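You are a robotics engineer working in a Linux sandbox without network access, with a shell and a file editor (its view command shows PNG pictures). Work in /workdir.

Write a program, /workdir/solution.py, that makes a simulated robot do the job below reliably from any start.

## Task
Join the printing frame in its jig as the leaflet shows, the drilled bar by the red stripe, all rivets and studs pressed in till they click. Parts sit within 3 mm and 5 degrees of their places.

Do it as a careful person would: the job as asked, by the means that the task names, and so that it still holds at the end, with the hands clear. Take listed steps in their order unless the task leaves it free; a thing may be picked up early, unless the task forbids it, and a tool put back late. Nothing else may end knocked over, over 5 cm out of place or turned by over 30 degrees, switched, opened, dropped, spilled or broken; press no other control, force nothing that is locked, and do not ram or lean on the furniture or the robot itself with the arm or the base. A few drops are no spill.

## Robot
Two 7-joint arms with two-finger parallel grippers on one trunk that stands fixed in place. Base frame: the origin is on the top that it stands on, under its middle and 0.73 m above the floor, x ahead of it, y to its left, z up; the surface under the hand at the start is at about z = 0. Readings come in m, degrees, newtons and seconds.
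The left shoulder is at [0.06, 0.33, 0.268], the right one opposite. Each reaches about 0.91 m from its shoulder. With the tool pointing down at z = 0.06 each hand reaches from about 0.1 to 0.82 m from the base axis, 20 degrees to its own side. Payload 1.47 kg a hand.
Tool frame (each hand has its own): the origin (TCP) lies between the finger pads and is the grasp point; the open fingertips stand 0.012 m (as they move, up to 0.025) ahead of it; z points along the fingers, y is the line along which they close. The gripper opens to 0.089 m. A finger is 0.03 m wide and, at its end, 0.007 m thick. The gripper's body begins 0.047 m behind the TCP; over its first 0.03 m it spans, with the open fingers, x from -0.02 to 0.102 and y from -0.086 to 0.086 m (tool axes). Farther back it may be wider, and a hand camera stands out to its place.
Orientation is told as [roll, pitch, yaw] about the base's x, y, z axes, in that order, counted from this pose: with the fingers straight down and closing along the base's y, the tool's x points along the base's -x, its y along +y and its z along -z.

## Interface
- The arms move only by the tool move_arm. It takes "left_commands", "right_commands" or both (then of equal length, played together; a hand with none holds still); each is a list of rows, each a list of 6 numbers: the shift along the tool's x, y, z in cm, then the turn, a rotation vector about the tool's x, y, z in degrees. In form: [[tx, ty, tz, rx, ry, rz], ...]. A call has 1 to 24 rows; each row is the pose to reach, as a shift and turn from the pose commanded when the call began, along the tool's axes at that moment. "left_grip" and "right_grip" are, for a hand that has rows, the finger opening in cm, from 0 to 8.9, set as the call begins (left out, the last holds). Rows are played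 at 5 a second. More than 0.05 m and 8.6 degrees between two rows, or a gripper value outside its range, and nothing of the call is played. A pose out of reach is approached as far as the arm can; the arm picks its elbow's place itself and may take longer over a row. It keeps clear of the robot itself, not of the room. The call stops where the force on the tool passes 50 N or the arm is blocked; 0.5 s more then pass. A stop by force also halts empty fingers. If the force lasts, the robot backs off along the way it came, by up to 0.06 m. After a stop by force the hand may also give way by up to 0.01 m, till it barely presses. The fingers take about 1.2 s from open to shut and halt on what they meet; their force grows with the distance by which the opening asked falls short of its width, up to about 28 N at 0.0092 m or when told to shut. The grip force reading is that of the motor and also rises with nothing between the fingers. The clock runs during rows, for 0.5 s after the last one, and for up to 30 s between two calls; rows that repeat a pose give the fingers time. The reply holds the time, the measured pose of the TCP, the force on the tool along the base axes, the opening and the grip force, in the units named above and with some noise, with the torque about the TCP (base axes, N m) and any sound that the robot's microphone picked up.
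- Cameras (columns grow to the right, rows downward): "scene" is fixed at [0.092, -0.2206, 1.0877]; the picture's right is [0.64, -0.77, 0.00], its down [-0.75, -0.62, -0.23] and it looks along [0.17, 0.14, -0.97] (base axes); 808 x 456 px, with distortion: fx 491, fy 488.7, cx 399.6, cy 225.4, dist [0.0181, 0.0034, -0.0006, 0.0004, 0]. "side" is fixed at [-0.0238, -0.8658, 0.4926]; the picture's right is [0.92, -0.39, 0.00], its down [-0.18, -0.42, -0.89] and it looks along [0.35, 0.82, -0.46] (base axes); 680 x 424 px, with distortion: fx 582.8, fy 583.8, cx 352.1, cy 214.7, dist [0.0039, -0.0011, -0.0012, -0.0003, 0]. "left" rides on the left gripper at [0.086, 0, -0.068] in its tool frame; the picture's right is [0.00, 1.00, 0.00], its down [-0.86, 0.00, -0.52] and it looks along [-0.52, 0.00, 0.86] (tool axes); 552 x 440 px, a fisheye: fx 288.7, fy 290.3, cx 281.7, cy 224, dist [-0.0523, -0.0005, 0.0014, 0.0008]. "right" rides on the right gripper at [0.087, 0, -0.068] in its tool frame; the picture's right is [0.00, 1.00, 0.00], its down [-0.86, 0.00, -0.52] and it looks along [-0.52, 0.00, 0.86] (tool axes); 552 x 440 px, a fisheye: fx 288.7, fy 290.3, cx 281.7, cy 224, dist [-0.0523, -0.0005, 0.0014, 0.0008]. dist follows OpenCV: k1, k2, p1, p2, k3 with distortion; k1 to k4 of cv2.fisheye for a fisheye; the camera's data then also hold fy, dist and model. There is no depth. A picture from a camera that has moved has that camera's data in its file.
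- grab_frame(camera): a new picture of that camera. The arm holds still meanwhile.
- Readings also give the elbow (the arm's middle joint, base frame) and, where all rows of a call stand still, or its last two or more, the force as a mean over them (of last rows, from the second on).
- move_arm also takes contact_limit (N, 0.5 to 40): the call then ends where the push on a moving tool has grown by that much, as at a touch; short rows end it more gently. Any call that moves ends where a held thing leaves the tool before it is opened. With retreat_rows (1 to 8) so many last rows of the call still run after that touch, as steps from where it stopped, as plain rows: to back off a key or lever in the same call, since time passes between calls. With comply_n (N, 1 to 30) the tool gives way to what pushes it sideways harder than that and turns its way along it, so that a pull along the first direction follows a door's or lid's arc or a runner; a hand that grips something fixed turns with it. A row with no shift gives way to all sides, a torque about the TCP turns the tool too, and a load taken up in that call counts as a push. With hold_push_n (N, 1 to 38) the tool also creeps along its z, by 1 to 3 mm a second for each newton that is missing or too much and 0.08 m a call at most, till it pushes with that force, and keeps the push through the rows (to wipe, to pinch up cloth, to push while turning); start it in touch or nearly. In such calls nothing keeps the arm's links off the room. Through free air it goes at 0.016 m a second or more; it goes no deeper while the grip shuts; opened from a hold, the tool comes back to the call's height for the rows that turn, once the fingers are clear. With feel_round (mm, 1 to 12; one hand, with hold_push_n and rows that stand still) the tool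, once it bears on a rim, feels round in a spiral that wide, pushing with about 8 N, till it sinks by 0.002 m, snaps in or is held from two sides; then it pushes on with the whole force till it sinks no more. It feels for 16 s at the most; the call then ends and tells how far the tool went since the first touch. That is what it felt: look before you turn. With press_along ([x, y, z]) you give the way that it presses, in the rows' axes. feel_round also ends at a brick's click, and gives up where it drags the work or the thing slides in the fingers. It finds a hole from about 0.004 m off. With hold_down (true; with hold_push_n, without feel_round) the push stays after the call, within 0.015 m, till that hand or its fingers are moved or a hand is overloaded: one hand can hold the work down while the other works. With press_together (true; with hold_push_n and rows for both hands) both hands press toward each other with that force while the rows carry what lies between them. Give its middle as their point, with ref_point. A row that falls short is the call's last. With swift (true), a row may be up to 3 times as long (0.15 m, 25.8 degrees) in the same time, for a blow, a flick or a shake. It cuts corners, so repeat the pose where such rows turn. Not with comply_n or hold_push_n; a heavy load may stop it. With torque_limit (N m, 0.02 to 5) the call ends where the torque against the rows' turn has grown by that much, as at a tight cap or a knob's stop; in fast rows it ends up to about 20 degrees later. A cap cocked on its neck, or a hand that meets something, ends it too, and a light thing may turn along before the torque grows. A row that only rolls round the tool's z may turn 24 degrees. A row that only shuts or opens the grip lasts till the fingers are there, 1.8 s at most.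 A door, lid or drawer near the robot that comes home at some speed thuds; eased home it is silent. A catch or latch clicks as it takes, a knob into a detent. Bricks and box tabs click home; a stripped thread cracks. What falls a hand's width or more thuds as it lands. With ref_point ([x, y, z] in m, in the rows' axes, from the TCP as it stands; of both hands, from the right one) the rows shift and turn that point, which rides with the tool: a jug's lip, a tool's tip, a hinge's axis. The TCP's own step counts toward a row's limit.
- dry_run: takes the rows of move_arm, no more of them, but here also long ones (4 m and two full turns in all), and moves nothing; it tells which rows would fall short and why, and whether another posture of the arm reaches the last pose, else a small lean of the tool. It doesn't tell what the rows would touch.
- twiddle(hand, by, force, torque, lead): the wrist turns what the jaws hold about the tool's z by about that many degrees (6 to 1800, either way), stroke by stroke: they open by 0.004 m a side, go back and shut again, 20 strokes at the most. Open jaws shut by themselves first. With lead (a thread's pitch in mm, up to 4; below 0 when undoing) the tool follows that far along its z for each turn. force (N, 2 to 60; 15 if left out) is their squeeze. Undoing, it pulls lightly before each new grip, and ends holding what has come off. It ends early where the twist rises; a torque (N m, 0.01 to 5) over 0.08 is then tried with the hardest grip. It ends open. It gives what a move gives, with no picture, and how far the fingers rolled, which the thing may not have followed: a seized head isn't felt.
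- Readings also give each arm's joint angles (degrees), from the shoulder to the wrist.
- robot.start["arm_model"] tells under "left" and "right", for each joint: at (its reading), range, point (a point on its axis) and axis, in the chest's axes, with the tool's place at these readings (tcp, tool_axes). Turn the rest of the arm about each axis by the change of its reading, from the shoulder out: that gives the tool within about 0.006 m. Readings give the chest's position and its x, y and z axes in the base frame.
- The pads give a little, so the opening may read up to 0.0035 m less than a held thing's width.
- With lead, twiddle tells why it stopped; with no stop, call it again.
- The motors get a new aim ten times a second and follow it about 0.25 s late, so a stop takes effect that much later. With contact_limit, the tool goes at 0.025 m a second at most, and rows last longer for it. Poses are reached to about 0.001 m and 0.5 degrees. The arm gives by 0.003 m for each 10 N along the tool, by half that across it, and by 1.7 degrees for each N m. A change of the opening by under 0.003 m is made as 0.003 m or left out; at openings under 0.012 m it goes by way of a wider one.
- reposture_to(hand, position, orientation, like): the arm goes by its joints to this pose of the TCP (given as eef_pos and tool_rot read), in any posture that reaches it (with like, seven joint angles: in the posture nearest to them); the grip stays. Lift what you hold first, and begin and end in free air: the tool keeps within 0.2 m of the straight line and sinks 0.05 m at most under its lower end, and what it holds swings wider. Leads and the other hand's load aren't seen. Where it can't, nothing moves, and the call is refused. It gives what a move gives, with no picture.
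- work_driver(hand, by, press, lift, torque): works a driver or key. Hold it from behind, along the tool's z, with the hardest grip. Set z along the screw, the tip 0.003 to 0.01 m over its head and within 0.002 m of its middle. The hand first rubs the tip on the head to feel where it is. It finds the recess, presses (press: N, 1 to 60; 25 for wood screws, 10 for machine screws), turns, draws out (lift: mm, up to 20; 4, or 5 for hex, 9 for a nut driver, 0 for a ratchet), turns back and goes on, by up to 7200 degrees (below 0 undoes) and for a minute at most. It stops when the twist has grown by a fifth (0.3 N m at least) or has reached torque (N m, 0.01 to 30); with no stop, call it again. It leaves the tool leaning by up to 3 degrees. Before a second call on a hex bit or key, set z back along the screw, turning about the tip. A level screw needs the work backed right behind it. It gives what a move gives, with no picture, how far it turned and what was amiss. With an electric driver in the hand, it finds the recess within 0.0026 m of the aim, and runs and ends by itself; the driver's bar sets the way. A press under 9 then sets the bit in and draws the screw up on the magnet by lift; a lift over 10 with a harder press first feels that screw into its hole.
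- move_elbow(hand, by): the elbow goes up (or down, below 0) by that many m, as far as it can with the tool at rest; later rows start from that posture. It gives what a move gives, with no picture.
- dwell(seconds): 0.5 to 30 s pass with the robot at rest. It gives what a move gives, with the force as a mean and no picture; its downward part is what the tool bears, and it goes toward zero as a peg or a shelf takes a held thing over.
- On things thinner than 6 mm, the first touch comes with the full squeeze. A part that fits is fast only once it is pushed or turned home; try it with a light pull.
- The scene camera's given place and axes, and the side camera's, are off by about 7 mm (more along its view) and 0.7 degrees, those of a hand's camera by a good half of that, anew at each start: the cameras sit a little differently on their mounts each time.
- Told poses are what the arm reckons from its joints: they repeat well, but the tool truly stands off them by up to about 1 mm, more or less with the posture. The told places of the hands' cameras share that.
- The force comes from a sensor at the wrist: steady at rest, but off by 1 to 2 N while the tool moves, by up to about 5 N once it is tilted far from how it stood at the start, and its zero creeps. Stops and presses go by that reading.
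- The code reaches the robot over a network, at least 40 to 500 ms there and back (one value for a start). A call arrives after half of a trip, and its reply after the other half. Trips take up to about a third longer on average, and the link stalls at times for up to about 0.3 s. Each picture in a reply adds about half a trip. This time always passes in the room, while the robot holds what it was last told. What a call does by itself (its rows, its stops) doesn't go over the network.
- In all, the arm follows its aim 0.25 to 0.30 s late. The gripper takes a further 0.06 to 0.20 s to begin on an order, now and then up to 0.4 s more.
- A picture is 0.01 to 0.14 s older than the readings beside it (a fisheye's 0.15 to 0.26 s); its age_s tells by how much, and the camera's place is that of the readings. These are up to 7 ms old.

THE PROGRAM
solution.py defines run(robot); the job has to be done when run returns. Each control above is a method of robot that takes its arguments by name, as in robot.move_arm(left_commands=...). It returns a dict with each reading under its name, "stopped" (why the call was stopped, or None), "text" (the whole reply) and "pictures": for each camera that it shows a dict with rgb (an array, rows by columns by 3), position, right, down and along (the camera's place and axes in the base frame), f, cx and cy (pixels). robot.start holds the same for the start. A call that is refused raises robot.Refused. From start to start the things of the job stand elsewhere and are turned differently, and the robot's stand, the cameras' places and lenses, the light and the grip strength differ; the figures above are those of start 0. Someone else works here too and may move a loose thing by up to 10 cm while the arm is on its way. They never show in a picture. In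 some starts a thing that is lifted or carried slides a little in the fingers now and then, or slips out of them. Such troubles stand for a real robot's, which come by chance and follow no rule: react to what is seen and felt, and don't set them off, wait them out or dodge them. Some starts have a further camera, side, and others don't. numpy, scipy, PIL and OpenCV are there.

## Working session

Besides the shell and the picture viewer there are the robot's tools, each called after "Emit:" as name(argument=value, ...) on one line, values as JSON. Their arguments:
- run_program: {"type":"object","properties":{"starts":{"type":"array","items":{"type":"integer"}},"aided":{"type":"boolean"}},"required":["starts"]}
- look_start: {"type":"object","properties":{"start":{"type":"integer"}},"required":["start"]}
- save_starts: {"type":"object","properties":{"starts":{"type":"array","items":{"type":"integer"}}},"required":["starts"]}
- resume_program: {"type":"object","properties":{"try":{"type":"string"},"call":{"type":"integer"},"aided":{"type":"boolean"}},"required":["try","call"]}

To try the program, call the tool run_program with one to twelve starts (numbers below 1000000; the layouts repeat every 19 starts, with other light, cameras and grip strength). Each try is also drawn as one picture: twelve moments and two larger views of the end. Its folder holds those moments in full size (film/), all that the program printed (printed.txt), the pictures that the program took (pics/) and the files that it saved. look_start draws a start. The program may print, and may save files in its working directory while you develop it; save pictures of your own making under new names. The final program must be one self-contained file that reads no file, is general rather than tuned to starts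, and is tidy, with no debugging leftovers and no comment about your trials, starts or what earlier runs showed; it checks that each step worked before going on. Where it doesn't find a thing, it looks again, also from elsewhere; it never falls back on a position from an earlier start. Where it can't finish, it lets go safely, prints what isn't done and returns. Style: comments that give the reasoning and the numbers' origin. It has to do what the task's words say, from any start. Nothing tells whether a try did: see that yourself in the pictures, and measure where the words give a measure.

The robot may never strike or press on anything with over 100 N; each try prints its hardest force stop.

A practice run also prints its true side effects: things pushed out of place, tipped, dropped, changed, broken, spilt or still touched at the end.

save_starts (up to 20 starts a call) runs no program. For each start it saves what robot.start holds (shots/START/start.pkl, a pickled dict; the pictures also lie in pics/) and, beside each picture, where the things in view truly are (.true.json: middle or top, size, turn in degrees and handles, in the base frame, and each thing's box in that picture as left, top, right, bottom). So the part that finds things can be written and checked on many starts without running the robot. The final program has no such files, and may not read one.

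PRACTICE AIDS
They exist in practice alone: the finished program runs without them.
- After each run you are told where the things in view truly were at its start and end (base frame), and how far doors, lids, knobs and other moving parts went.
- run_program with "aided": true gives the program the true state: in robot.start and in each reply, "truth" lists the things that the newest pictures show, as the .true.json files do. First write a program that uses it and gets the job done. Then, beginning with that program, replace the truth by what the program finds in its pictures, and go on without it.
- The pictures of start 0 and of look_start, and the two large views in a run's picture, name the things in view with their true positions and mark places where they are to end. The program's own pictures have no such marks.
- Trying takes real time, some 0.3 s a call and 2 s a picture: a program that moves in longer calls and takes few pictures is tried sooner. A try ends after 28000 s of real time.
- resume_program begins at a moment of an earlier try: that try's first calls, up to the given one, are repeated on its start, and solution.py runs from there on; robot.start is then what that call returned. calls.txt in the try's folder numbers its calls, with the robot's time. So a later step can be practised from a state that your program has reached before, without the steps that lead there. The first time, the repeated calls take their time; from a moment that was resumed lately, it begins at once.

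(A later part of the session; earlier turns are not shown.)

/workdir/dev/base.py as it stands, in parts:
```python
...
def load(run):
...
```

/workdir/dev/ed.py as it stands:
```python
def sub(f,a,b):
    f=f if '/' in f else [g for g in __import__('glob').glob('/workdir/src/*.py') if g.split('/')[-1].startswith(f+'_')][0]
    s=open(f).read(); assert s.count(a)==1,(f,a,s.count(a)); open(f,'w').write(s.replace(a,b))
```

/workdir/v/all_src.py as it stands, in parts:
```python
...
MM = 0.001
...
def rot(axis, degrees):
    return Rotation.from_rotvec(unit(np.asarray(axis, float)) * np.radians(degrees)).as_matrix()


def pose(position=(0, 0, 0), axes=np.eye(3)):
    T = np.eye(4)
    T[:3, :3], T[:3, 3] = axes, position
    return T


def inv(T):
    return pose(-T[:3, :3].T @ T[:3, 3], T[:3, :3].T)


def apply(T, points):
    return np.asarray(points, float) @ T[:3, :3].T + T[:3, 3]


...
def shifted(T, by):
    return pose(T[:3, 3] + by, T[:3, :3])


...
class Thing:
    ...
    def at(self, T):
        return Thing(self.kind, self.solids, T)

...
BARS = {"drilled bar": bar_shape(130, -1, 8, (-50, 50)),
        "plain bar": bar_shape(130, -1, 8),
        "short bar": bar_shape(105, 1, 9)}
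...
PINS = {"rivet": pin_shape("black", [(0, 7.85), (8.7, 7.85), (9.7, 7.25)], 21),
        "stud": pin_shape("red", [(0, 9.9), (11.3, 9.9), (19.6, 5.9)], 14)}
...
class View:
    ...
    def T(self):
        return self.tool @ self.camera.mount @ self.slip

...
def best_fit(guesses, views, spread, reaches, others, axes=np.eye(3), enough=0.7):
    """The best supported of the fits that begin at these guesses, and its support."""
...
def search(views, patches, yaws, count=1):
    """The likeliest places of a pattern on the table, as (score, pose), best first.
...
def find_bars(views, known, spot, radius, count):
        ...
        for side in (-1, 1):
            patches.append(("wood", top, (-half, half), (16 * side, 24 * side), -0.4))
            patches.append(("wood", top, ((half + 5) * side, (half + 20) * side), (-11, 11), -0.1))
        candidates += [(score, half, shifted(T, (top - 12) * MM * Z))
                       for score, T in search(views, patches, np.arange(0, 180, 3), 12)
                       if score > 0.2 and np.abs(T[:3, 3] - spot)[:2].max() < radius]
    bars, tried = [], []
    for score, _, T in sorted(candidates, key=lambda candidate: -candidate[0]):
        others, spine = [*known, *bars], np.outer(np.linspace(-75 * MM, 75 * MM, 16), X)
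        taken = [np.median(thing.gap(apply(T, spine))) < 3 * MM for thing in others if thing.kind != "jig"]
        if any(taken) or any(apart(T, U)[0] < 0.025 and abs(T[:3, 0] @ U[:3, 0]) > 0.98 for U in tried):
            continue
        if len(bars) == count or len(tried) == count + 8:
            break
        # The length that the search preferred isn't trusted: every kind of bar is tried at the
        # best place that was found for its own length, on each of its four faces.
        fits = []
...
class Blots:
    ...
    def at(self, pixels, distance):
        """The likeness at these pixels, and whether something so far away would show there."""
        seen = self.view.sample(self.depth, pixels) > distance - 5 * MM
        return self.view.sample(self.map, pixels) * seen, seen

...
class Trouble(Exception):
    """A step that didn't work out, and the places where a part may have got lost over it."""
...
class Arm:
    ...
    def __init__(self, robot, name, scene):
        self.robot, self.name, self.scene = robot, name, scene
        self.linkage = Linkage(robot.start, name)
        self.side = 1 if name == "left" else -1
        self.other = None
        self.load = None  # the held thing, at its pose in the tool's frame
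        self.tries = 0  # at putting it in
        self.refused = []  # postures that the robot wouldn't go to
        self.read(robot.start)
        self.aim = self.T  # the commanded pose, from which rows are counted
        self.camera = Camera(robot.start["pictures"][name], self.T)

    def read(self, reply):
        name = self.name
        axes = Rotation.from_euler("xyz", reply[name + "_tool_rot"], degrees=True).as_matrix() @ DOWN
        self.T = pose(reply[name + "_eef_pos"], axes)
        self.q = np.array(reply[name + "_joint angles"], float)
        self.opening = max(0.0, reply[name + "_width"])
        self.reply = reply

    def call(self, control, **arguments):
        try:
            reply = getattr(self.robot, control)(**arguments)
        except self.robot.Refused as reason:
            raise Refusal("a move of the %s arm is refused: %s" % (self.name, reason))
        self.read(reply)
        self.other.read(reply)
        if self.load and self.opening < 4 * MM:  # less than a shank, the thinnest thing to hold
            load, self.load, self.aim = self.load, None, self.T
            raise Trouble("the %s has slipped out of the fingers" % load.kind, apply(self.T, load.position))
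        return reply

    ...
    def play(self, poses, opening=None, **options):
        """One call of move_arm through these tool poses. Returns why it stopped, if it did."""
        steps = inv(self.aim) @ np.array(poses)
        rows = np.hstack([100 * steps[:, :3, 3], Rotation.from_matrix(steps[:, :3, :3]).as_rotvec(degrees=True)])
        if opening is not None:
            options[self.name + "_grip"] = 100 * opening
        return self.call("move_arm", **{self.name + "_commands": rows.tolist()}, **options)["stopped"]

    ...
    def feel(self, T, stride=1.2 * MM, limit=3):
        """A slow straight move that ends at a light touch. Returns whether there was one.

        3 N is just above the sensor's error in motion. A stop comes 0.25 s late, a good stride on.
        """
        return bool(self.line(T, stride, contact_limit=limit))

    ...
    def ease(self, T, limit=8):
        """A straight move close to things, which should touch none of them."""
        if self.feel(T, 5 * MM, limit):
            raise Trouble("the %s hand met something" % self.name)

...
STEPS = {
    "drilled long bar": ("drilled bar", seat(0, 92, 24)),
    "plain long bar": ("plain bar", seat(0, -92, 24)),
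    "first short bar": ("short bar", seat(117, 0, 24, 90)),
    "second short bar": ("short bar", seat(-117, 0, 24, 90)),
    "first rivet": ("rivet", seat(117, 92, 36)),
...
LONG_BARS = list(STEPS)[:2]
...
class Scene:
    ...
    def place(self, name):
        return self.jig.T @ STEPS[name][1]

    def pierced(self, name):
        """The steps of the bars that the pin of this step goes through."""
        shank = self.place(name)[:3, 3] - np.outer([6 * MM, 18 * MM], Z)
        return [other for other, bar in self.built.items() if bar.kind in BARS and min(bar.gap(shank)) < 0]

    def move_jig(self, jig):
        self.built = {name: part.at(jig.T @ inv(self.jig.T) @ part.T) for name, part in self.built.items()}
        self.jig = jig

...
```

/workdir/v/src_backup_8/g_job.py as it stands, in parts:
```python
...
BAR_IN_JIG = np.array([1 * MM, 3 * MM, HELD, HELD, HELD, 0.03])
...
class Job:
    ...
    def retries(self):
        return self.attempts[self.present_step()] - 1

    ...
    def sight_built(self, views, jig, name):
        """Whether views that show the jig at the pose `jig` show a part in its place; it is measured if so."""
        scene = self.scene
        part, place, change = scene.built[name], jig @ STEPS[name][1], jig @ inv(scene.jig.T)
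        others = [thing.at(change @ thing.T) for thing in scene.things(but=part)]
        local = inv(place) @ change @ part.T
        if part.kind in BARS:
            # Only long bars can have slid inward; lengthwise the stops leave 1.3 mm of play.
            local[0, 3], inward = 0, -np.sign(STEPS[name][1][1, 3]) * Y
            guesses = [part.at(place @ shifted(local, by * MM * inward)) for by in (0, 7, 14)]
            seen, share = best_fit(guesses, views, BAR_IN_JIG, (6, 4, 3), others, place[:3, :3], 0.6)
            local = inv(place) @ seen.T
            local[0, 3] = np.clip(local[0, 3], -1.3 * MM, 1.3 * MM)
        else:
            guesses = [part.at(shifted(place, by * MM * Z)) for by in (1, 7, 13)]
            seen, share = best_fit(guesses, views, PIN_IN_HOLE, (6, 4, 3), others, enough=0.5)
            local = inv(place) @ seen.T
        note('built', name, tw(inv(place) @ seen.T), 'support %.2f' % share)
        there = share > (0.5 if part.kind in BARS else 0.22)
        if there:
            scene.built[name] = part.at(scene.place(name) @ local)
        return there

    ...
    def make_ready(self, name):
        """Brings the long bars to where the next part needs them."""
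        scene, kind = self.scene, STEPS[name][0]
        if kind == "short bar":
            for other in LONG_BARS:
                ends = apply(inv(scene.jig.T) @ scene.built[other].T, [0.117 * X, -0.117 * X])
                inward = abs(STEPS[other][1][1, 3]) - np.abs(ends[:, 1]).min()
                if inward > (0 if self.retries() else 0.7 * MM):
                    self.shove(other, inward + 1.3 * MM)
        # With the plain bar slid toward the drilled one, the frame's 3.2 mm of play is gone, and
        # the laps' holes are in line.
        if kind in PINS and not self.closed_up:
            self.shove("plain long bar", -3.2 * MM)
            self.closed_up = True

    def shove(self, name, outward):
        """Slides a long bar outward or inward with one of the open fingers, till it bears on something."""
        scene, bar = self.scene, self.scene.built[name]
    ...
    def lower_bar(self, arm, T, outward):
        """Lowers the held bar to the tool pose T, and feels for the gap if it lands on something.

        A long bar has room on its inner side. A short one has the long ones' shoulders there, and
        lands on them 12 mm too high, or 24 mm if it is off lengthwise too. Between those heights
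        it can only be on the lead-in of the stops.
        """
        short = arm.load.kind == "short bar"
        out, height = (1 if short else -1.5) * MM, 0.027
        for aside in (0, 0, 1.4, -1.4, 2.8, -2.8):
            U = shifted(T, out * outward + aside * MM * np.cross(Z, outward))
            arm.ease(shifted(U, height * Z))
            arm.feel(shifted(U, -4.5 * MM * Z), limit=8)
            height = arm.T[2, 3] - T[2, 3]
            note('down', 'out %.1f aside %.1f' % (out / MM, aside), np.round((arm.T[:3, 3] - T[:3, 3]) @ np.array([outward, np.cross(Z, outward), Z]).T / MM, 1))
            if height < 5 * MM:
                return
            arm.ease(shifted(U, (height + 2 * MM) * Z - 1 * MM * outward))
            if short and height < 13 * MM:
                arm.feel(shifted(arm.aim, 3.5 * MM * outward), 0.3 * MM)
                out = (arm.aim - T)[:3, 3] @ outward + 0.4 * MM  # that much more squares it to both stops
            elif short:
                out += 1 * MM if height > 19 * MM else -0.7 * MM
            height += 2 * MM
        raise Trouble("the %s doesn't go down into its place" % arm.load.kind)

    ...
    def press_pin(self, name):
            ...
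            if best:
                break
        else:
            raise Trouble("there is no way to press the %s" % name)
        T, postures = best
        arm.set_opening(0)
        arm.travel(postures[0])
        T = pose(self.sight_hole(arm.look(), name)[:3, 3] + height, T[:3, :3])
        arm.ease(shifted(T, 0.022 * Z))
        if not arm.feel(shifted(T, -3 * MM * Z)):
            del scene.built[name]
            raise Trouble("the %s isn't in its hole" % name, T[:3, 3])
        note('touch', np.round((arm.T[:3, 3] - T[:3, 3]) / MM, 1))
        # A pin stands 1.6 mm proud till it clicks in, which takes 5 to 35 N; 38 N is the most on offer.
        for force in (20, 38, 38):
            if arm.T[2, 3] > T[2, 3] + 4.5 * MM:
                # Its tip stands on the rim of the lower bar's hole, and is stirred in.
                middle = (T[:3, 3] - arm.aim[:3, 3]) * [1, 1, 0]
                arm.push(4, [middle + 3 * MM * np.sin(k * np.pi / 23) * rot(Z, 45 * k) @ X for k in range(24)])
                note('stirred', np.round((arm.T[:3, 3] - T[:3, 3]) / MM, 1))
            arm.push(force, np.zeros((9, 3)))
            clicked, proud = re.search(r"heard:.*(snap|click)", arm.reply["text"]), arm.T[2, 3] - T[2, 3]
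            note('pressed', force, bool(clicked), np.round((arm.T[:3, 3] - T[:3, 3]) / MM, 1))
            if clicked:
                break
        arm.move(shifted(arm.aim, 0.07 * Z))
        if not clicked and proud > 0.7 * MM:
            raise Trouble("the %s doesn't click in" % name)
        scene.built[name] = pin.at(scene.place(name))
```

```bash
cd /workdir && python - <<'E'
import glob,re
import numpy as np
S=[];L=[]
for f in sorted(glob.glob('runs/01[689]*/trace.txt')+glob.glob('runs/020*/trace.txt')):
    step=None;seq=[]
    for l in open(f):
        m=re.search(r'===== (.*) \d+ t=',l)
        if m:
            if len(seq)>1 or (seq and seq[0][2]>1.5): print(f[5:17],step,seq)
            step=m.group(1);seq=[]
        m=re.search(r'down out (\S+) aside (\S+) \[(.*)\]',l)
        if m:
            v=[float(x) for x in m.group(3).split()]
            seq.append((float(m.group(1)),float(m.group(2)),v[2]))
            (S if 'short' in step else L).append(v[2])
print(np.histogram(S,np.arange(-4,28))); print(np.histogram(L,np.arange(-4,28)))
E
sed -n 140,205p runs/020_start84/trace.txt | cut -c1-260
```

```text
019_start72/ second short bar [(1.0, 0.0, 5.5), (1.4, 0.0, 5.3), (1.3, 1.4, 5.1), (1.3, -1.4, 5.3), (1.5, 2.8, 5.5), (1.2, -2.8, 5.1)]
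020_start84/ first short bar [(1.0, 0.0, 4.9)]
020_start84/ second short bar [(1.0, 0.0, 5.0), (1.4, 0.0, 5.0), (1.3, 1.4, 4.5)]
(array([ 0,  0,  9, 62,  5,  0,  0,  0,  2,  8,  0,  0,  0,  0,  0,  0,  0,
        0,  0,  0,  0,  0,  0,  0,  0,  0,  0,  0,  0,  0,  0]), array([-4, -3, -2, -1,  0,  1,  2,  3,  4,  5,  6,  7,  8,  9, 10, 11, 12,
       13, 14, 15, 16, 17, 18, 19, 20, 21, 22, 23, 24, 25, 26, 27]))
(array([ 0,  0, 25, 49,  4,  0,  0,  0,  0,  0,  0,  0,  0,  0,  0,  0,  0,
        0,  0,  0,  0,  0,  0,  0,  0,  0,  0,  0,  0,  0,  0]), array([-4, -3, -2, -1,  0,  1,  2,  3,  4,  5,  6,  7,  8,  9, 10, 11, 12,
       13, 14, 15, 16, 17, 18, 19, 20, 21, 22, 23, 24, 25, 26, 27]))
  [106 picture 24 left]
  # 106 in hand [-0.3 -0.  -0.4] [0.0, -0.4, 0.1] support 0.75
  # 106 jig [0.2, 0.3, 0.7, 0.2, -0.2, -0.1] support 0.89
  [107 move l t=219/239 p=[344.5, -177.7, 77.3] r=[0.1, 0.1, -0.1] F=[0.3, 0.0, -0.4] w=26.0/28 q=[47, 32, 16, 100, -11, 50, -112] {'contact_limit': 8} ] err=[0.1, 0.2, -0.5, 0.3, -0.1, -0.1]
  [108 dwel r t=220/241 p=[330.2, -440.0, 260.4] r=[0.1, -0.2, -59.9] F=[-0.1, 0.0, -0.1] w=88.7/0 q=[6, -41, -22, 144, -15, 75, -127] {'seconds': 0.5} ]
  [109 picture 25 left]
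  # 109 in hand [ 0.   0.  -0.1] [0.0, 0.0, -0.0] support 0.72
  # 109 jig [0.0, 0.2, 0.8, 0.1, -0.1, -0.1] support 0.89
  [110 move l t=222/243 p=[344.5, -179.4, 72.9] r=[0.0, 0.0, -0.1] F=[0.1, 0.1, -0.4] w=26.0/28 q=[47, 33, 16, 99, -12, 49, -112] {'contact_limit': 8} ] err=[0.2, -0.6, 0.3, 0.1, -0.3, -0.0]
  [111 move l t=227/250 p=[345.2, -178.6, 50.5] r=[0.0, -0.2, 0.0] F=[0.0, 0.6, 1.5] w=26.0/28 q=[47, 35, 16, 100, -13, 46, -111] {'contact_limit': 8} stopped in row 22 (left hand): touch] err=[0.9, 0.2, 0.0, 0.1, -0.5, 0.1]
  # 111 down out 1.0 aside 0.0 [0.9 0.9 4.9]
  [112 move l t=230/254 p=[344.3, -178.6, 48.3] r=[0.0, 0.6, 0.0] F=[0.2, -0.8, 3.2] w=26.0/28 q=[47, 36, 16, 100, -12, 47, -112] {'contact_limit': 8} ] err=[-0.0, -0.6, 2.2, 0.1, 0.3, 0.1]
  # 112 slid [0.2, 0.8, 2.6, -0.1, -0.3, 0.1]
  [113 move l t=231/255 p=[344.2, -177.6, 45.2] r=[-0.1, 0.1, 0.0] F=[-0.1, 0.1, 0.0] w=38.0/0 q=[47, 36, 16, 100, -12, 46, -111] {'left_grip': 3.8} ] err=[-0.1, 0.4, -0.9, -0.0, -0.2, 0.1]
  [114 move l t=233/256 p=[344.8, -177.9, 70.0] r=[-0.1, 0.1, 0.0] F=[0.2, -0.1, 0.0] w=38.0/0 q=[46, 33, 17, 100, -12, 49, -112] {'contact_limit': 8} ] err=[0.5, -0.1, -0.6, -0.0, -0.2, 0.1]
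  [115 move l t=234/258 p=[344.5, -177.9, 115.1] r=[-0.1, 0.1, 0.0] F=[0.0, -0.1, -0.3] w=38.0/0 q=[46, 29, 18, 98, -10, 54, -112]  ] err=[0.2, -0.1, -0.5, -0.0, -0.2, 0.1]
  [116 dwel r t=236/258 p=[330.2, -440.0, 260.4] r=[0.1, -0.2, -59.9] F=[-0.1, -0.1, 0.1] w=88.7/0 q=[6, -41, -22, 144, -15, 75, -127] {'seconds': 0.5} ]
  [117 picture 26 left]
  # 117 jig [0.2, 0.3, 0.4, 0.1, -0.1, -0.1] support 0.88
  # 117 built first short bar [-0.2, -0.3, 0.0, -0.0, -0.0, -179.8] support 0.89
  # 117 ===== second short bar 1 t=236
  # 117 take short bar [-13.0, -0.0, 21.0] [0. 0. 1.] opening 44.0 tool [-0.  0. -1.]
  [118 move l t=237/260 p=[344.7, -178.0, 115.0] r=[-0.1, 0.1, 0.0] F=[0.0, 0.1, 0.0] w=44.1/0 q=[46, 29, 18, 98, -10, 54, -112] {'left_grip': 4.4} ] err=[0.4, -0.2, -0.6, -0.0, -0.2, 0.1]
  [119 repo l t=240/262 p=[338.3, 361.5, 111.7] r=[0.2, -0.1, 179.4] F=[0.2, -0.1, -0.4] w=44.1/0 q=[-4, -27, -2, 164, -1, 44, -6] dq=1  ]
  [120 dwel r t=242/263 p=[330.2, -440.0, 260.5] r=[0.1, -0.2, -59.9] F=[0.0, -0.1, -0.1] w=88.7/0 q=[6, -41, -22, 144, -15, 75, -127] {'seconds': 0.5} ]
  [121 picture 27 left]
  # 121 below [ 0.1 -0.3  0.1] [-0.0, 0.1, -0.1] support 0.94
  [122 move l t=245/266 p=[338.9, 361.1, 69.4] r=[0.1, -0.1, 179.3] F=[-0.1, -0.2, 0.2] w=44.1/0 q=[-4, -19, -3, 166, -1, 33, -6] {'contact_limit': 8} ] err=[0.2, 0.2, -0.4, -0.1, 0.0, 0.1]
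  [123 move l t=250/269 p=[338.9, 361.4, 41.9] r=[0.1, -0.1, 179.2] F=[0.3, -0.1, -0.1] w=44.1/0 q=[-4, -12, -3, 167, -1, 25, -6] {'contact_limit': 3} ] err=[0.2, 0.5, 0.1, -0.1, 0.0, 0.0]
  [124 move l t=251/270 p=[338.9, 361.4, 41.9] r=[0.2, -0.1, 179.3] F=[0.0, 0.1, -0.1] w=26.0/28 q=[-4, -12, -3, 167, -1, 25, -6] {'left_grip': 0} ] err=[0.2, 0.5, 0.1, -0.2, 0.0, 0.1]
  # 124 width 26.0 of 26.0
  [125 move l t=253/273 p=[338.8, 361.4, 66.6] r=[0.1, 0.0, 179.3] F=[-0.1, -0.2, -0.8] w=26.0/28 q=[-4, -18, -3, 166, -1, 32, -6] {'contact_limit': 30} ] err=[0.1, 0.5, -0.2, -0.1, -0.1, 0.1]
  [126 move l t=254/274 p=[338.4, 361.0, 111.6] r=[0.1, -0.1, 179.2] F=[0.1, 0.0, -0.6] w=26.0/28 q=[-4, -27, -2, 164, -1, 44, -6]  ] err=[-0.3, 0.1, -0.2, -0.1, 0.0, 0.0]
  [127 repo l t=258/278 p=[344.4, 56.0, 114.8] r=[0.1, 0.1, 0.1] F=[-0.3, 0.0, -0.5] w=26.0/28 q=[28, -4, 16, 142, 2, 42, -137] dq=1  ]
  [128 dwel r t=259/279 p=[330.1, -440.0, 260.4] r=[0.1, -0.2, -59.9] F=[-0.1, -0.1, -0.3] w=88.7/0 q=[6, -41, -22, 144, -15, 75, -127] {'seconds': 0.5} ]
  [129 picture 28 left]
  # 129 in hand [ 0.3  0.  -0.9] [-0.0, 0.2, 0.2] support 0.73
  # 129 jig [0.5, -0.1, 0.5, -0.1, 0.0, -0.1] support 0.87
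  [130 move l t=262/283 p=[345.0, 55.5, 76.2] r=[0.1, 0.2, 0.2] F=[-0.1, -0.5, -0.5] w=26.0/28 q=[28, 2, 16, 143, -1, 35, -135] {'contact_limit': 8} ] err=[0.3, -0.1, -0.5, 0.1, 0.3, 0.1]
  [131 dwel r t=264/284 p=[330.1, -440.0, 260.4] r=[0.1, -0.2, -59.9] F=[-0.2, -0.2, -0.2] w=88.7/0 q=[6, -41, -22, 144, -15, 75, -127] {'seconds': 0.5} ]
  [132 picture 29 left]
  # 132 in hand [-0.1 -0.   0.5] [-0.0, -0.3, -0.1] support 0.74
  # 132 jig [0.4, -0.0, 1.2, -0.0, -0.1, -0.0] support 0.89
  [133 move l t=265/287 p=[345.2, 57.0, 72.2] r=[0.1, 0.1, 0.2] F=[-0.1, -0.2, -0.6] w=26.0/28 q=[28, 2, 16, 144, -1, 34, -135] {'contact_limit': 8} ] err=[0.5, 0.1, -0.5, 0.3, -0.1, 0.2]
  [134 move l t=270/294 p=[345.3, 56.3, 50.7] r=[0.0, -0.4, 0.1] F=[0.1, -0.3, 1.2] w=26.0/28 q=[28, 6, 15, 145, -4, 30, -133] {'contact_limit': 8} stopped in row 21 (left hand): touch] err=[0.6, -0.6, 0.0, 0.2, -0.6, 0.1]
  # 134 down out 1.0 aside 0.0 [ 0.4 -0.6  5. ]
  [135 move l t=271/295 p=[344.7, 55.9, 52.5] r=[0.1, 0.2, 0.1] F=[0.0, -0.3, -0.7] w=26.0/28 q=[28, 6, 15, 144, -3, 31, -134] {'contact_limit': 8} ] err=[-0.0, -0.0, -0.2, 0.3, 0.0, 0.1]
  [136 move l t=274/299 p=[344.9, 56.9, 52.7] r=[0.0, 0.1, 0.0] F=[-0.2, -1.2, -0.3] w=26.0/28 q=[28, 5, 15, 144, -3, 31, -134] {'contact_limit': 3} stopped in row 10 (left hand): touch] err=[0.2, -0.0, 0.0, 0.2, -0.1, -0.0]
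  [137 move l t=275/301 p=[344.9, 56.8, 52.7] r=[0.0, 0.1, 0.0] F=[0.3, -0.9, -0.4] w=26.0/28 q=[28, 5, 15, 144, -3, 31, -134] {'contact_limit': 8} ] err=[0.2, -0.5, 0.0, 0.2, -0.1, -0.0]
  [138 move l t=277/304 p=[345.7, 56.7, 50.7] r=[0.0, -0.2, 0.0] F=[-0.2, -0.2, 1.5] w=26.0/28 q=[28, 6, 15, 144, -3, 30, -134] {'contact_limit': 8} stopped in row 6 (left hand): touch] err=[1.0, -0.6, 0.0, 0.2, -0.4, -0.0]
  # 138 down out 1.4 aside 0.0 [ 0.8 -1.   5. ]
  [139 move l t=278/306 p=[344.5, 56.6, 52.4] r=[0.1, 0.2, 0.0] F=[0.2, -0.5, -0.9] w=26.0/28 q=[28, 5, 16, 144, -3, 31, -134] {'contact_limit': 8} ] err=[-0.2, 0.3, -0.3, 0.3, 0.0, -0.0]
  [140 move l t=281/311 p=[345.0, 56.8, 52.0] r=[0.0, 0.1, 0.0] F=[-0.4, -1.2, -0.5] w=26.0/27 q=[28, 6, 15, 144, -3, 30, -134] {'contact_limit': 3} stopped in row 9 (left hand): touch] err=[0.3, -0.0, -0.7, 0.2, -0.1, -0.0]
  [141 move l t=282/313 p=[344.0, 56.8, 52.8] r=[0.0, 0.1, 0.0] F=[0.4, -0.8, -0.7] w=26.0/28 q=[28, 5, 16, 144, -3, 31, -134] {'contact_limit': 8} ] err=[0.7, -0.4, 0.1, 0.2, -0.1, -0.0]
  [142 move l t=284/316 p=[344.0, 56.9, 50.2] r=[0.0, -0.3, -0.1] F=[0.0, -1.0, -0.3] w=26.0/28 q=[28, 6, 16, 145, -3, 30, -134] {'contact_limit': 8} stopped in row 7 (left hand): touch] err=[0.7, -0.3, 0.0, 0.2, -0.5, -0.1]
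  # 142 down out 1.3 aside 1.4 [1.  0.7 4.5]
  [143 move l t=286/320 p=[344.1, 56.5, 50.2] r=[0.1, -0.2, 0.0] F=[0.8, 0.2, 3.0] w=26.0/28 q=[28, 6, 16, 145, -3, 30, -134] {'contact_limit': 8} stopped in row 8 (left hand): touch] err=[0.7, -0.6, 0.4, 0.3, -0.4, -0.0]
  # 143 slid [0.5, -0.7, 4.6, -0.3, 0.4, -0.0]
  [144 move l t=288/322 p=[344.3, 57.3, 49.2] r=[0.1, 0.3, 0.0] F=[-0.1, -0.3, 0.2] w=38.0/0 q=[28, 6, 16, 144, -3, 30, -134] {'left_grip': 3.8} ] err=[0.9, 0.2, -0.6, 0.3, 0.1, -0.0]
  [145 move l t=289/323 p=[344.9, 56.4, 70.6] r=[0.1, 0.2, 0.0] F=[0.0, -0.4, -0.4] w=38.0/0 q=[28, 2, 16, 144, -1, 34, -136] {'contact_limit': 8} ] err=[0.2, 0.5, -0.1, 0.3, 0.0, -0.0]
  [146 move l t=291/324 p=[344.8, 56.0, 115.0] r=[0.1, 0.2, 0.0] F=[-0.1, -0.2, -0.1] w=38.0/0 q=[28, -4, 16, 142, 2, 42, -138]  ] err=[0.1, 0.1, -0.7, 0.3, 0.0, -0.0]
  [147 dwel r t=292/325 p=[330.2, -440.0, 260.5] r=[0.1, -0.2, -59.9] F=[-0.2, -0.3, -0.1] w=88.7/0 q=[6, -41, -22, 144, -15, 75, -127] {'seconds': 0.5} ]
  [148 picture 30 left]
  # 148 jig [0.4, -0.2, 0.5, -0.2, -0.1, -0.1] support 0.89
  # 148 built second short bar [-1.1, 1.1, -0.0, 0.0, 0.0, -179.7] support 0.64
  # 148 ===== first rivet 1 t=292
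```

```bash
cd /workdir && awk '/===== second short bar 1/,/===== first rivet 1/' runs/019_start72/trace.txt | grep -v "dwel\|picture" | sed 's/q=\[[^]]*\]//' | cut -c1-220 | sed -n 8,90p; grep "built.*long\|slid" runs/019_start72/trace.txt | head -12
```

```text
  [123 move l t=221/251 p=[261.8, 410.1, 44.7] r=[0.0, -20.1, 161.2] F=[-0.2, 0.6, 0.7] w=26.0/28  {'left_grip': 0} ] err=[-0.4, 0.1, 0.1, -0.1, -0.2, -0.0]
  # 123 width 26.0 of 26.0
  [124 move l t=223/252 p=[262.4, 409.8, 69.6] r=[0.0, -20.5, 161.2] F=[-0.2, 0.4, 0.1] w=26.0/28  {'contact_limit': 30} ] err=[0.2, -0.2, -0.0, 0.1, 0.2, -0.0]
  [125 move l t=224/253 p=[261.9, 409.4, 114.7] r=[0.0, -20.5, 161.2] F=[-0.7, 0.7, -0.2] w=26.0/28   ] err=[-0.3, -0.6, 0.1, 0.1, 0.2, -0.0]
  [126 repo l t=226/255 p=[338.0, 71.2, 117.5] r=[-0.1, -24.2, 162.0] F=[-1.0, 0.8, 0.1] w=26.0/28  dq=0  ]
  # 128 in hand [-1.5  0.  -1.4] [-0.0, -4.0, 0.0] support 0.65
  # 128 jig [0.4, 0.1, 0.7, 0.2, 0.1, 0.1] support 0.68
  [129 move l t=229/259 p=[337.7, 72.4, 80.4] r=[-0.3, -19.8, 162.1] F=[-0.5, 0.7, -0.1] w=26.0/28  {'contact_limit': 8} ] err=[-0.0, 0.2, -0.3, 0.2, -0.0, -0.1]
  # 131 in hand [ 4.1 -0.1 -1.9] [0.1, -0.3, 0.1] support 0.62
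  # 131 jig [-0.0, 0.2, 0.2, 0.3, -0.0, -0.0] support 0.72
  [132 move l t=232/262 p=[334.3, 74.6, 75.3] r=[0.2, -19.3, 162.0] F=[-0.4, 0.7, 0.0] w=26.0/28  {'contact_limit': 8} ] err=[0.3, -0.3, 0.4, -0.2, 0.0, -0.1]
  [133 move l t=236/267 p=[334.8, 74.4, 53.4] r=[0.2, -19.8, 162.0] F=[-0.6, 0.5, 1.7] w=26.0/28  {'contact_limit': 8} stopped in row 21 (left hand): touch] err=[0.8, -0.5, 0.0, -0.0, 0.5, -0.1]
  # 133 down out 1.0 aside 0.0 [ 0.8 -0.9  5.5]
  [134 move l t=237/269 p=[333.1, 73.8, 55.5] r=[0.2, -19.4, 162.0] F=[-0.4, 0.8, -0.5] w=26.0/28  {'contact_limit': 8} ] err=[-0.6, -0.1, 0.1, -0.2, 0.1, -0.1]
  [135 move l t=240/272 p=[333.9, 74.9, 55.1] r=[0.2, -19.5, 162.1] F=[-0.5, -0.6, 0.2] w=26.0/27  {'contact_limit': 3} stopped in row 10 (left hand): touch] err=[-0.1, 0.0, -0.3, -0.1, 0.2, 0.0]
  [136 move l t=240/273 p=[333.9, 74.8, 55.1] r=[0.2, -19.5, 162.1] F=[-0.4, -0.2, 0.1] w=26.0/28  {'contact_limit': 8} ] err=[-0.2, -0.5, -0.3, -0.1, 0.2, 0.0]
  [137 move l t=242/276 p=[333.8, 75.1, 53.2] r=[0.2, -19.9, 162.1] F=[-0.8, 0.0, 0.8] w=26.0/28  {'contact_limit': 8} stopped in row 6 (left hand): touch] err=[-0.3, -0.2, 0.0, -0.0, 0.6, 0.0]
  # 137 down out 1.4 aside 0.0 [1.2 0.2 5.3]
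  [138 move l t=243/277 p=[334.0, 74.7, 55.3] r=[0.2, -19.3, 162.1] F=[-0.1, 0.3, -0.1] w=26.0/27  {'contact_limit': 8} ] err=[0.2, 0.4, 0.1, -0.2, 0.0, 0.0]
  [139 move l t=245/280 p=[333.9, 74.8, 55.0] r=[0.2, -19.4, 162.1] F=[-0.4, -0.2, 0.5] w=26.0/27  {'contact_limit': 3} stopped in row 9 (left hand): touch] err=[-0.0, 0.0, -0.2, -0.2, 0.1, 0.0]
  [140 move l t=246/282 p=[332.9, 75.2, 54.6] r=[0.2, -19.4, 162.1] F=[-0.2, 0.2, -0.3] w=26.0/28  {'contact_limit': 8} ] err=[0.2, -0.4, -0.6, -0.2, 0.1, 0.0]
  [141 move l t=248/285 p=[332.3, 75.5, 53.0] r=[0.2, -19.8, 162.1] F=[-0.6, 0.0, 0.9] w=26.0/28  {'contact_limit': 8} stopped in row 5 (left hand): touch] err=[-0.4, -0.1, 0.0, -0.0, 0.5, 0.0]
  # 141 down out 1.3 aside 1.4 [1.1 1.8 5.1]
  [142 move l t=249/286 p=[332.3, 75.3, 55.1] r=[0.2, -19.3, 162.1] F=[-0.3, 0.5, -0.3] w=26.0/28  {'contact_limit': 8} ] err=[-0.1, 0.7, 0.1, -0.2, 0.0, 0.0]
  [143 move l t=251/290 p=[332.3, 75.3, 54.9] r=[0.2, -19.3, 162.1] F=[-0.7, 0.2, -0.4] w=26.0/28  {'contact_limit': 3} stopped in row 9 (left hand): touch] err=[-0.3, 0.1, -0.1, -0.2, 0.0, 0.0]
  [144 move l t=252/291 p=[335.1, 74.2, 54.7] r=[0.2, -19.4, 162.1] F=[-0.9, -0.6, -1.1] w=26.0/28  {'contact_limit': 8} ] err=[-0.3, -0.5, -0.3, -0.2, 0.1, 0.0]
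  [145 move l t=254/294 p=[335.5, 74.4, 53.2] r=[0.2, -19.7, 162.1] F=[-1.4, 0.4, 1.6] w=26.0/28  {'contact_limit': 8} stopped in row 6 (left hand): touch] err=[0.1, -0.3, 0.0, -0.1, 0.4, 0.0]
  # 145 down out 1.3 aside -1.4 [ 1.  -1.6  5.3]
  [146 move l t=254/295 p=[335.5, 74.5, 55.0] r=[0.2, -19.2, 162.1] F=[-0.6, 0.3, 0.1] w=26.0/28  {'contact_limit': 8} ] err=[0.4, 0.7, -0.2, -0.2, -0.1, 0.0]
  [147 move l t=257/298 p=[335.3, 74.5, 54.9] r=[0.2, -19.2, 162.1] F=[-0.9, -0.4, 0.2] w=26.0/28  {'contact_limit': 3} stopped in row 9 (left hand): touch] err=[-0.0, 0.0, -0.3, -0.2, -0.1, 0.0]
  [148 move l t=258/300 p=[331.0, 75.8, 55.0] r=[0.4, -19.1, 162.0] F=[-0.6, -1.9, -0.1] w=26.0/28  {'contact_limit': 8} ] err=[-0.4, -0.4, -0.2, -0.4, -0.1, 0.0]
  [149 move l t=259/302 p=[331.2, 75.8, 53.4] r=[0.2, -19.7, 162.1] F=[-0.8, -0.8, -0.1] w=26.0/28  {'contact_limit': 8} stopped in row 6 (left hand): touch] err=[-0.2, -0.4, 0.0, -0.1, 0.4, 0.0]
  # 149 down out 1.5 aside 2.8 [1.  2.9 5.5]
  [150 move l t=260/303 p=[331.3, 75.7, 55.3] r=[0.2, -19.7, 162.1] F=[-0.2, 0.2, -0.3] w=26.0/28  {'contact_limit': 8} ] err=[0.2, 0.5, -0.1, -0.1, 0.4, 0.0]
  [151 move l t=262/307 p=[331.0, 75.6, 55.1] r=[0.0, -19.2, 162.1] F=[-0.5, 0.1, -0.1] w=26.0/28  {'contact_limit': 3} stopped in row 9 (left hand): touch] err=[-0.2, 0.1, -0.3, -0.0, -0.1, -0.0]
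  [152 move l t=264/308 p=[335.7, 74.3, 55.3] r=[0.0, -19.3, 162.1] F=[-0.9, 0.0, -0.4] w=26.0/28  {'contact_limit': 8} ] err=[-1.0, 0.1, -0.1, -0.0, -0.0, -0.0]
  [153 move l t=265/311 p=[336.9, 74.0, 53.0] r=[0.2, -19.5, 162.1] F=[-0.9, 0.6, 0.3] w=26.0/28  {'contact_limit': 8} stopped in row 7 (left hand): touch] err=[0.2, -0.2, 0.0, -0.1, 0.2, 0.0]
  # 153 down out 1.2 aside -2.8 [ 1.1 -3.1  5.1]
  [154 move l t=266/312 p=[336.2, 73.1, 55.0] r=[0.1, -19.5, 162.1] F=[-0.3, 0.6, -0.3] w=26.0/28  {'contact_limit': 8} ] err=[-0.2, -0.1, 0.0, -0.0, 0.2, 0.0]
  [155 move l t=269/315 p=[336.7, 74.0, 54.6] r=[0.2, -19.5, 162.1] F=[-0.6, -0.2, 0.2] w=26.0/28  {'contact_limit': 3} stopped in row 10 (left hand): touch] err=[0.1, -0.0, -0.4, -0.1, 0.2, 0.0]
  # 155 TROUBLE the short bar doesn't go down into its place
  # 155 ===== second short bar 2 t=269
  [156 move l t=273/319 p=[336.6, 73.9, 116.6] r=[0.2, -19.4, 162.1] F=[-0.2, 0.4, -0.5] w=26.0/28  {'contact_limit': 30} ] err=[-0.0, -0.1, 0.3, -0.2, 0.1, 0.0]
  [157 repo l t=274/321 p=[280.9, -43.5, 210.4] r=[0.2, 5.1, 100.9] F=[-0.1, -0.1, -0.6] w=26.0/28  dq=5  ]
  [160 repo l t=279/326 p=[271.3, -26.0, 209.9] r=[0.1, 5.0, -19.0] F=[-0.4, 0.4, -0.6] w=26.0/28  dq=0  ]
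  [163 repo l t=285/332 p=[290.5, -25.6, 209.9] r=[0.1, 5.0, -139.1] F=[0.0, 0.4, -0.5] w=26.0/28  dq=7  ]
  # 165 built drilled long bar [0.4, 0.6, 0.0, -0.0, -0.0, 179.9] support 0.80
  # 165 built plain long bar [0.1, -0.6, -0.0, -0.0, -0.0, -179.9] support 0.91
  # 165 built first short bar [-0.3, 0.0, 0.0, -0.0, 0.0, 0.1] support 0.81
  [166 repo l t=291/343 p=[334.0, 74.1, 116.7] r=[0.0, -19.9, 162.2] F=[-0.3, 0.1, -0.3] w=26.0/28  dq=8  ]
  # 168 in hand [-4.9  0.1  0.4] [-0.0, -4.2, -0.0] support 0.64
  # 168 jig [0.2, -0.1, 0.6, 0.2, 0.1, -0.0] support 0.60
  [169 move l t=294/348 p=[336.1, 72.8, 80.7] r=[-0.1, -15.4, 162.2] F=[-0.4, 0.8, 0.0] w=26.0/28  {'contact_limit': 8} ] err=[-0.1, -0.3, -0.1, -0.0, 0.1, 0.0]
  # 171 in hand [ 0.3 -0.1 -0. ] [0.0, 0.0, 0.1] support 0.63
  # 171 jig [0.1, 0.3, 0.1, 0.5, -0.0, -0.1] support 0.77
  [172 move l t=297/350 p=[336.3, 74.3, 75.1] r=[-0.1, -15.0, 162.2] F=[-0.5, 0.6, -0.2] w=26.0/28  {'contact_limit': 8} ] err=[-0.2, 0.2, -0.1, 0.1, -0.1, -0.0]
  [173 move l t=302/357 p=[336.7, 74.2, 47.6] r=[0.0, -15.6, 162.1] F=[-0.1, 0.5, 0.8] w=26.0/28  {'contact_limit': 8} stopped in row 24 (left hand): touch] err=[0.2, 0.1, 0.0, 0.2, 0.5, -0.1]
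  # 173 down out 1.0 aside 0.0 [ 1.1 -0.2 -0.6]
  [174 move l t=303/360 p=[336.5, 74.1, 49.0] r=[0.0, -15.0, 162.1] F=[-0.2, 0.6, -0.3] w=26.0/28  {'contact_limit': 8} ] err=[0.3, 0.7, 0.3, -0.0, -0.0, -0.1]
  # 174 slid [-0.1, -1.0, 0.8, 0.0, 0.0, -0.1]
  [175 move l t=304/361 p=[336.2, 73.1, 49.0] r=[0.0, -15.0, 162.1] F=[0.1, 0.4, 0.8] w=37.9/0  {'left_grip': 3.8} ] err=[-0.0, -0.3, 0.3, -0.0, -0.0, -0.1]
  [176 move l t=306/362 p=[335.6, 73.3, 73.4] r=[0.0, -15.0, 162.1] F=[0.0, 0.7, 0.4] w=37.9/0  {'contact_limit': 8} ] err=[-0.6, 0.1, 0.2, -0.0, -0.0, -0.1]
  [177 move l t=307/363 p=[336.2, 73.8, 119.0] r=[0.0, -15.0, 162.1] F=[-0.5, 0.7, 0.0] w=37.9/0   ] err=[0.0, 0.6, 0.8, -0.0, -0.0, -0.1]
  # 179 jig [-0.2, 0.0, 0.3, 0.2, 0.0, -0.1] support 0.74
  # 179 built second short bar [0.1, -0.2, -0.0, -0.0, 0.0, -180.0] support 0.92
  # 179 ===== first rivet 1 t=308
  # 65 slid [0.2, -1.0, -0.3, 0.1, 0.1, -0.1]
  # 70 built drilled long bar [-0.1, 0.7, 0.0, 0.0, 0.0, 180.0] support 0.84
  # 88 slid [-0.2, 1.0, 1.0, -0.0, -0.1, -0.1]
  # 93 built plain long bar [0.1, -0.9, -0.0, 0.0, 0.0, 179.9] support 0.84
  # 111 slid [0.1, 0.3, 0.7, 0.1, -0.0, 0.1]
  # 165 built drilled long bar [0.4, 0.6, 0.0, -0.0, -0.0, 179.9] support 0.80
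  # 165 built plain long bar [0.1, -0.6, -0.0, -0.0, -0.0, -179.9] support 0.91
  # 174 slid [-0.1, -1.0, 0.8, 0.0, 0.0, -0.1]
  # 189 built plain long bar [0.4, 1.0, -0.0, -0.0, 0.0, 179.9] support 0.91
  # 225 built drilled long bar [0.1, 0.5, 0.0, -0.0, -0.0, 180.0] support 0.75
  # 236 built drilled long bar [-0.5, 1.4, 0.0, -0.0, -0.0, 179.5] support 0.62
  # 319 built plain long bar [0.7, 1.0, -0.0, -0.0, 0.0, 179.9] support 0.72
```

```bash
cd /workdir && sed -n 1,60p src/ff_grips.py; grep -h -o "heard:[^|]*" runs/0{18,19,20}*/trace.txt | sed 's/[0-9.]\+/N/g' | cut -c1-60 | sort | uniq -c | sort -nr | head; grep -B12 -A12 "stirred" runs/020_start79/trace.txt | sed 's/q=\[[^]]*\]//' | cut -c1-230 | head -50
```

```text
# ---------------------------------------------------------------------------
# Ways to take a part, and to lay it down again
# ---------------------------------------------------------------------------

# The tool's pose, the opening before and after the fingers shut, and the part in the tool's frame.
Grip = collections.namedtuple("Grip", "T opening width load")

# Places between the pads: across the finger, and back from its tip.
PAD_PLACES = np.array([(x, 0, -depth) for x in np.arange(-13.5, 13.6, 1.5) for depth in np.arange(1.5, 13, 0.75)]) * MM
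LEAST_FREE = 9 * MM  # of a held pin's shank must stand clear of the fingers, to go into its hole


def bar_grips(bar):
    """Ways to take a bar from above by two faces, as (cost, grip)."""
    along = bar.T[:3, 0]
    up = unit(Z - (Z @ along) * along)
    # A bar that leans on something rolls square as the fingers shut.
    roll = max((0, 90, 180, 270), key=lambda roll: bar.T[:3, :3] @ rot(X, roll) @ Z @ up)
    level = pose(bar.position, np.column_stack([along, np.cross(up, along), up]) @ rot(X, -roll))
    width = 24 * MM if roll % 180 else 26 * MM
    # The camera sees 95 mm along the bar on its own side, so the grip is that near to an end.
    # The fingers cover the upper 16 mm; of a bar that has to be rolled over, only 10 mm.
    usual, rise = (0, 3 * MM) if roll else (half_length(bar) - 92 * MM, -4 * MM)
    for end, offset, pitch in itertools.product((1, -1), {usual, 0, -0.035, 0.055}, (0, 12, -12, 24, -24)):
        R = axes_from(-up, np.cross(-up, end * along)) @ rot(Y, pitch)
        tip = bar.position + end * offset * along
        tip[2] = max(tip[2] + rise, (TIMBER + 3) * MM) + 15 * MM * abs(R[2, 0])
        T = pose(tip - fingertip(width) * R[:, 2], R)
        for opening, cost in ((0.044, 0), (0.035, 0.7)):  # 9 mm of play on each side, or half of it
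            yield cost + abs(pitch) / 12 + 1.5 * (offset != usual), Grip(T, opening, width, bar.at(inv(T) @ level))


def free_shank(shank, head, width, length):
    """How far a pin's tip stands out from the fingers, with its head's middle at a point of the tool's frame."""
    corners = np.array([(x, 0, fingertip(width) - z) for x in (-15 * MM, 15 * MM) for z in (0, 0.04)])
    return length + HEAD_MIDDLE + head @ shank - (corners @ shank).max()


def across_head(shank, slants):
    """Tool axes that shut across a pin, as (cost, axes). A slant is the angle from fingers to shank."""
    if abs(shank[2]) > 0.9:
        closings = [(0, unit(np.cross(shank, rot(Z, yaw) @ X))) for yaw in range(0, 360, 30)]
    else:
        closings = [(abs(roll) / 12, side * rot(shank, roll) @ unit(np.cross(shank, Z)))
                    for side in (1, -1) for roll in (0, 20, -20)]
    for (cost, closing), slant in itertools.product(closings, slants):
        R = axes_from(rot(closing, slant) @ shank, closing)
        if R[2, 2] < -0.45:
            yield cost, R


def pin_holds(pin, to_insert):
    """Tool axes for a pin, as (cost, axes, width, the points that should lie between the pads)."""
    shank, (width, length) = -pin.T[:3, 2], pin_size(pin)
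    head = apply(pin.T, np.outer(HEAD_MIDDLE + np.linspace(-4, 4, 9) * MM, Z))  # it touches along a line
    standing = shank[2] < -0.9
    if to_insert and angle(shank, Z) < 84 + DROOP[pin.kind]:
        return  # the slope of a pin that leans with its shank up can't be measured well enough
    208 heard: snap]
      1 heard: thud 
  [346 move r t=644/670 p=[259.6, -168.5, 115.4] r=[0.0, -22.0, -110.8] F=[-1.1, -1.6, -0.5] w=0.0/23  {'right_grip': 0} ] err=[-0.1, -0.4, 0.1, 0.1, -0.1, -0.0]
  [347 repo r t=645/671 p=[254.8, -183.1, 130.4] r=[0.2, 0.0, -150.0] F=[0.1, -0.6, -0.3] w=0.0/23  dq=1  ]
  [348 dwel r t=646/672 p=[254.7, -183.0, 130.3] r=[0.1, 0.0, -149.9] F=[-0.5, -0.9, -0.4] w=0.0/23  {'seconds': 0.5} ]
  [349 picture 72 right]
  # 349 jig [-0.5, -1.6, -0.8, 0.2, 0.0, 0.0] support 0.84
  # 349 built plain long bar [0.0, 1.0, -0.0, -0.0, -0.0, -0.0] support 0.88
  # 349 built first short bar [0.7, -0.4, 0.0, 0.0, 0.0, 0.1] support 0.84
  # 349 hole [[0.0, 0.9, -12.1], [0.6, 0.7, 0.0]]
  [350 move r t=649/675 p=[254.2, -183.0, 91.2] r=[0.1, -0.1, -149.9] F=[-0.3, -1.1, 0.1] w=0.0/24  {'contact_limit': 8} ] err=[0.3, 0.0, 0.3, -0.1, 0.0, 0.1]
  [351 move r t=652/678 p=[254.6, -183.2, 79.2] r=[0.1, 0.0, -149.9] F=[-0.4, -0.7, 0.4] w=0.0/23  {'contact_limit': 3} stopped in row 13 (right hand): touch] err=[0.7, -0.2, 0.0, -0.1, -0.1, 0.1]
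  # 351 touch [ 0.7 -0.2 10.3]
  [352 move r t=658/687 p=[254.4, -182.3, 70.3] r=[-0.1, 0.0, -149.8] F=[-2.5, 0.4, 4.5] w=0.0/22  {'hold_push_n': 4} heard: snap]
  # 352 stirred [0.5 0.7 1.4]
  [353 move r t=660/692 p=[254.6, -182.1, 70.0] r=[0.1, -0.1, -149.9] F=[-7.4, -6.1, 22.3] w=0.0/22  {'hold_push_n': 20} ]
  # 353 pressed 20 False [0.7 0.9 1.1]
  [354 move r t=663/696 p=[254.7, -181.8, 69.9] r=[0.1, -0.2, -149.9] F=[-12.8, -10.3, 37.3] w=0.0/22  {'hold_push_n': 38} ]
  # 354 pressed 38 False [0.8 1.2 1. ]
  [355 move r t=665/701 p=[254.8, -181.7, 69.8] r=[0.1, -0.3, -149.9] F=[-13.7, -11.1, 40.1] w=0.0/22  {'hold_push_n': 38} ]
  # 355 pressed 38 False [0.9 1.3 0.9]
  [356 move r t=666/702 p=[253.5, -183.9, 126.0] r=[0.0, 0.1, -149.9] F=[0.0, -0.9, -0.4] w=0.0/22   ] err=[0.0, 0.0, 0.0, 0.0, 0.0, 0.0]
  # 356 TROUBLE the fourth rivet doesn't click in
  # 356 ===== fourth rivet 2 t=666
  [357 repo r t=669/704 p=[325.0, -43.3, 203.6] r=[-0.1, 4.9, -139.2] F=[0.2, -1.2, -0.3] w=0.0/23  dq=1  ]
  [358 dwel r t=670/705 p=[325.0, -43.3, 203.7] r=[-0.1, 4.9, -139.2] F=[0.1, -1.1, -0.2] w=0.0/23  {'seconds': 0.5} ]
  [359 picture 73 right]
```

```bash
cd /workdir && python - <<'E'
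exec(open('dev/ed.py').read())
# F
sub('e','''        self.refused = []  # postures that the robot wouldn't go to
''','''        self.refused = []  # postures that the robot wouldn't go to
        self.clicks = 0  # that were heard during its moves
''')
sub('e','''        self.other.read(reply)
''','''        self.other.read(reply)
        self.clicks += bool(re.search(r"heard:.*(snap|click)", reply["text"]))
''')
sub('g','''        arm.ease(shifted(T, 0.022 * Z))
        if not arm.feel(shifted(T, -3 * MM * Z)):''','''        arm.ease(shifted(T, 0.022 * Z))
        earlier = arm.clicks
        if not arm.feel(shifted(T, -3 * MM * Z)):''')
sub('g','''            clicked, proud = re.search(r"heard:.*(snap|click)", arm.reply["text"]), arm.T[2, 3] - T[2, 3]
''','''            clicked, proud = arm.clicks > earlier, arm.T[2, 3] - T[2, 3]
''')
# A
sub('g','''        A long bar has room on its inner side. A short one has the long ones' shoulders there, and
        lands on them 12 mm too high, or 24 mm if it is off lengthwise too. Between those heights
        it can only be on the lead-in of the stops.
        """
        short = arm.load.kind == "short bar"
        out, height = (1 if short else -1.5) * MM, 0.027
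        for aside in (0, 0, 1.4, -1.4, 2.8, -2.8):
            U = shifted(T, out * outward + aside * MM * np.cross(Z, outward))
            arm.ease(shifted(U, height * Z))
            arm.feel(shifted(U, -4.5 * MM * Z), limit=8)
''','''        A long bar has room on its inner side. A short one has the long ones' shoulders there, and
        lands on them 12 mm too high, or 24 mm if it is off lengthwise too. Between those heights
        it can only be on the lead-in of the stops. If just one end lands, the bar pivots between
        the pads and the hand gets halfway down; it then takes a firmer push to level it again.
        """
        short = arm.load.kind == "short bar"
        out, height = (1 if short else -1.5) * MM, 0.027
        for tries, aside in enumerate((0, 0, 1.4, -1.4, 2.8, -2.8)):
            U = shifted(T, out * outward + aside * MM * np.cross(Z, outward))
            arm.ease(shifted(U, height * Z))
            arm.feel(shifted(U, -4.5 * MM * Z), limit=14 if tries else 8)
''')
sub('g','''            if height < 5 * MM:
                return
''','''            if height < (2.5 if short else 5) * MM:
                return
''')
# D
sub('dd','np.linspace(-75 * MM, 75 * MM, 16)','np.linspace(-55 * MM, 55 * MM, 12)')
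# E
sub('f','''    def move_jig(self, jig):''','''    def pinned(self):
        """The steps of the pins that stand in the frame, and of the bars that they go through."""
        return {other for name in self.built if STEPS[name][0] in PINS for other in (name, *self.pierced(name))}

    def inward(self, name):
        """How far a long bar lies inward of its place, at the end that does so more."""
        ends = apply(inv(self.jig.T) @ self.built[name].T, [0.117 * X, -0.117 * X])
        return abs(STEPS[name][1][1, 3]) - np.abs(ends[:, 1]).min()

    def move_jig(self, jig):''')
sub('g','''            for other in LONG_BARS:
                ends = apply(inv(scene.jig.T) @ scene.built[other].T, [0.117 * X, -0.117 * X])
                inward = abs(STEPS[other][1][1, 3]) - np.abs(ends[:, 1]).min()
                if inward > (0 if self.retries() else 0.7 * MM):
                    self.shove(other, inward + 1.3 * MM)
''','''            for other in LONG_BARS:
                if scene.inward(other) > (0 if self.retries() else 0.7 * MM):
                    self.shove(other, scene.inward(other) + 1.3 * MM)
''')
sub('g','''            self.shove("plain long bar", -3.2 * MM)
            self.closed_up = True
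''','''            self.shove("plain long bar", -3.2 * MM)
            if scene.inward("plain long bar") > 4.5 * MM:
                raise Trouble("the short bars don't hold the long ones apart")
            self.closed_up = True
''')
# C
sub('g','''        if part.kind in BARS:
            # Only long bars can have slid inward; lengthwise the stops leave 1.3 mm of play.
            local[0, 3], inward = 0, -np.sign(STEPS[name][1][1, 3]) * Y
            guesses = [part.at(place @ shifted(local, by * MM * inward)) for by in (0, 7, 14)]
            seen, share = best_fit(guesses, views, BAR_IN_JIG, (6, 4, 3), others, place[:3, :3], 0.6)
            local = inv(place) @ seen.T
            local[0, 3] = np.clip(local[0, 3], -1.3 * MM, 1.3 * MM)
''','''        if part.kind in BARS:
            local[0, 3] = 0  # lengthwise, the stops leave only 1.3 mm of play
            if name in LONG_BARS:  # it may have slid inward
                moves = [pose(-np.sign(STEPS[name][1][1, 3]) * by * MM * Y) for by in (7, 14)]
            else:  # one end may have stayed 12 mm up, on a long bar
                moves = [pose(6 * MM * Z, rot(Y, tilt)) for tilt in (3.7, -3.7) if not self.closed_up]
            guesses = [part.at(place @ move @ local) for move in (np.eye(4), *moves)]
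            seen, share = best_fit(guesses, views, BAR_IN_JIG, (6, 4, 3), others, place[:3, :3], 0.72)
            local = inv(place) @ seen.T
            if local[2, 3] > 3 * MM and share > 0.6 and name not in scene.pinned():
                scene.loose.insert(0, scene.built.pop(name).at(scene.place(name) @ local))
                self.done.discard(name)
                raise Trouble("one end of the %s isn't down" % name)
            local[0, 3] = np.clip(local[0, 3], -1.3 * MM, 1.3 * MM)
''')
E
grep -n "there = share" -B3 -A5 src/g_job.py
```

```text
278-            seen, share = best_fit(guesses, views, PIN_IN_HOLE, (6, 4, 3), others, enough=0.5)
279-            local = inv(place) @ seen.T
280-        note('built', name, tw(inv(place) @ seen.T), 'support %.2f' % share)
281:        there = share > (0.5 if part.kind in BARS else 0.22)
282-        if there:
283-            scene.built[name] = part.at(scene.place(name) @ local)
284-        return there
285-
286-    def sight_hole(self, view, name):
```

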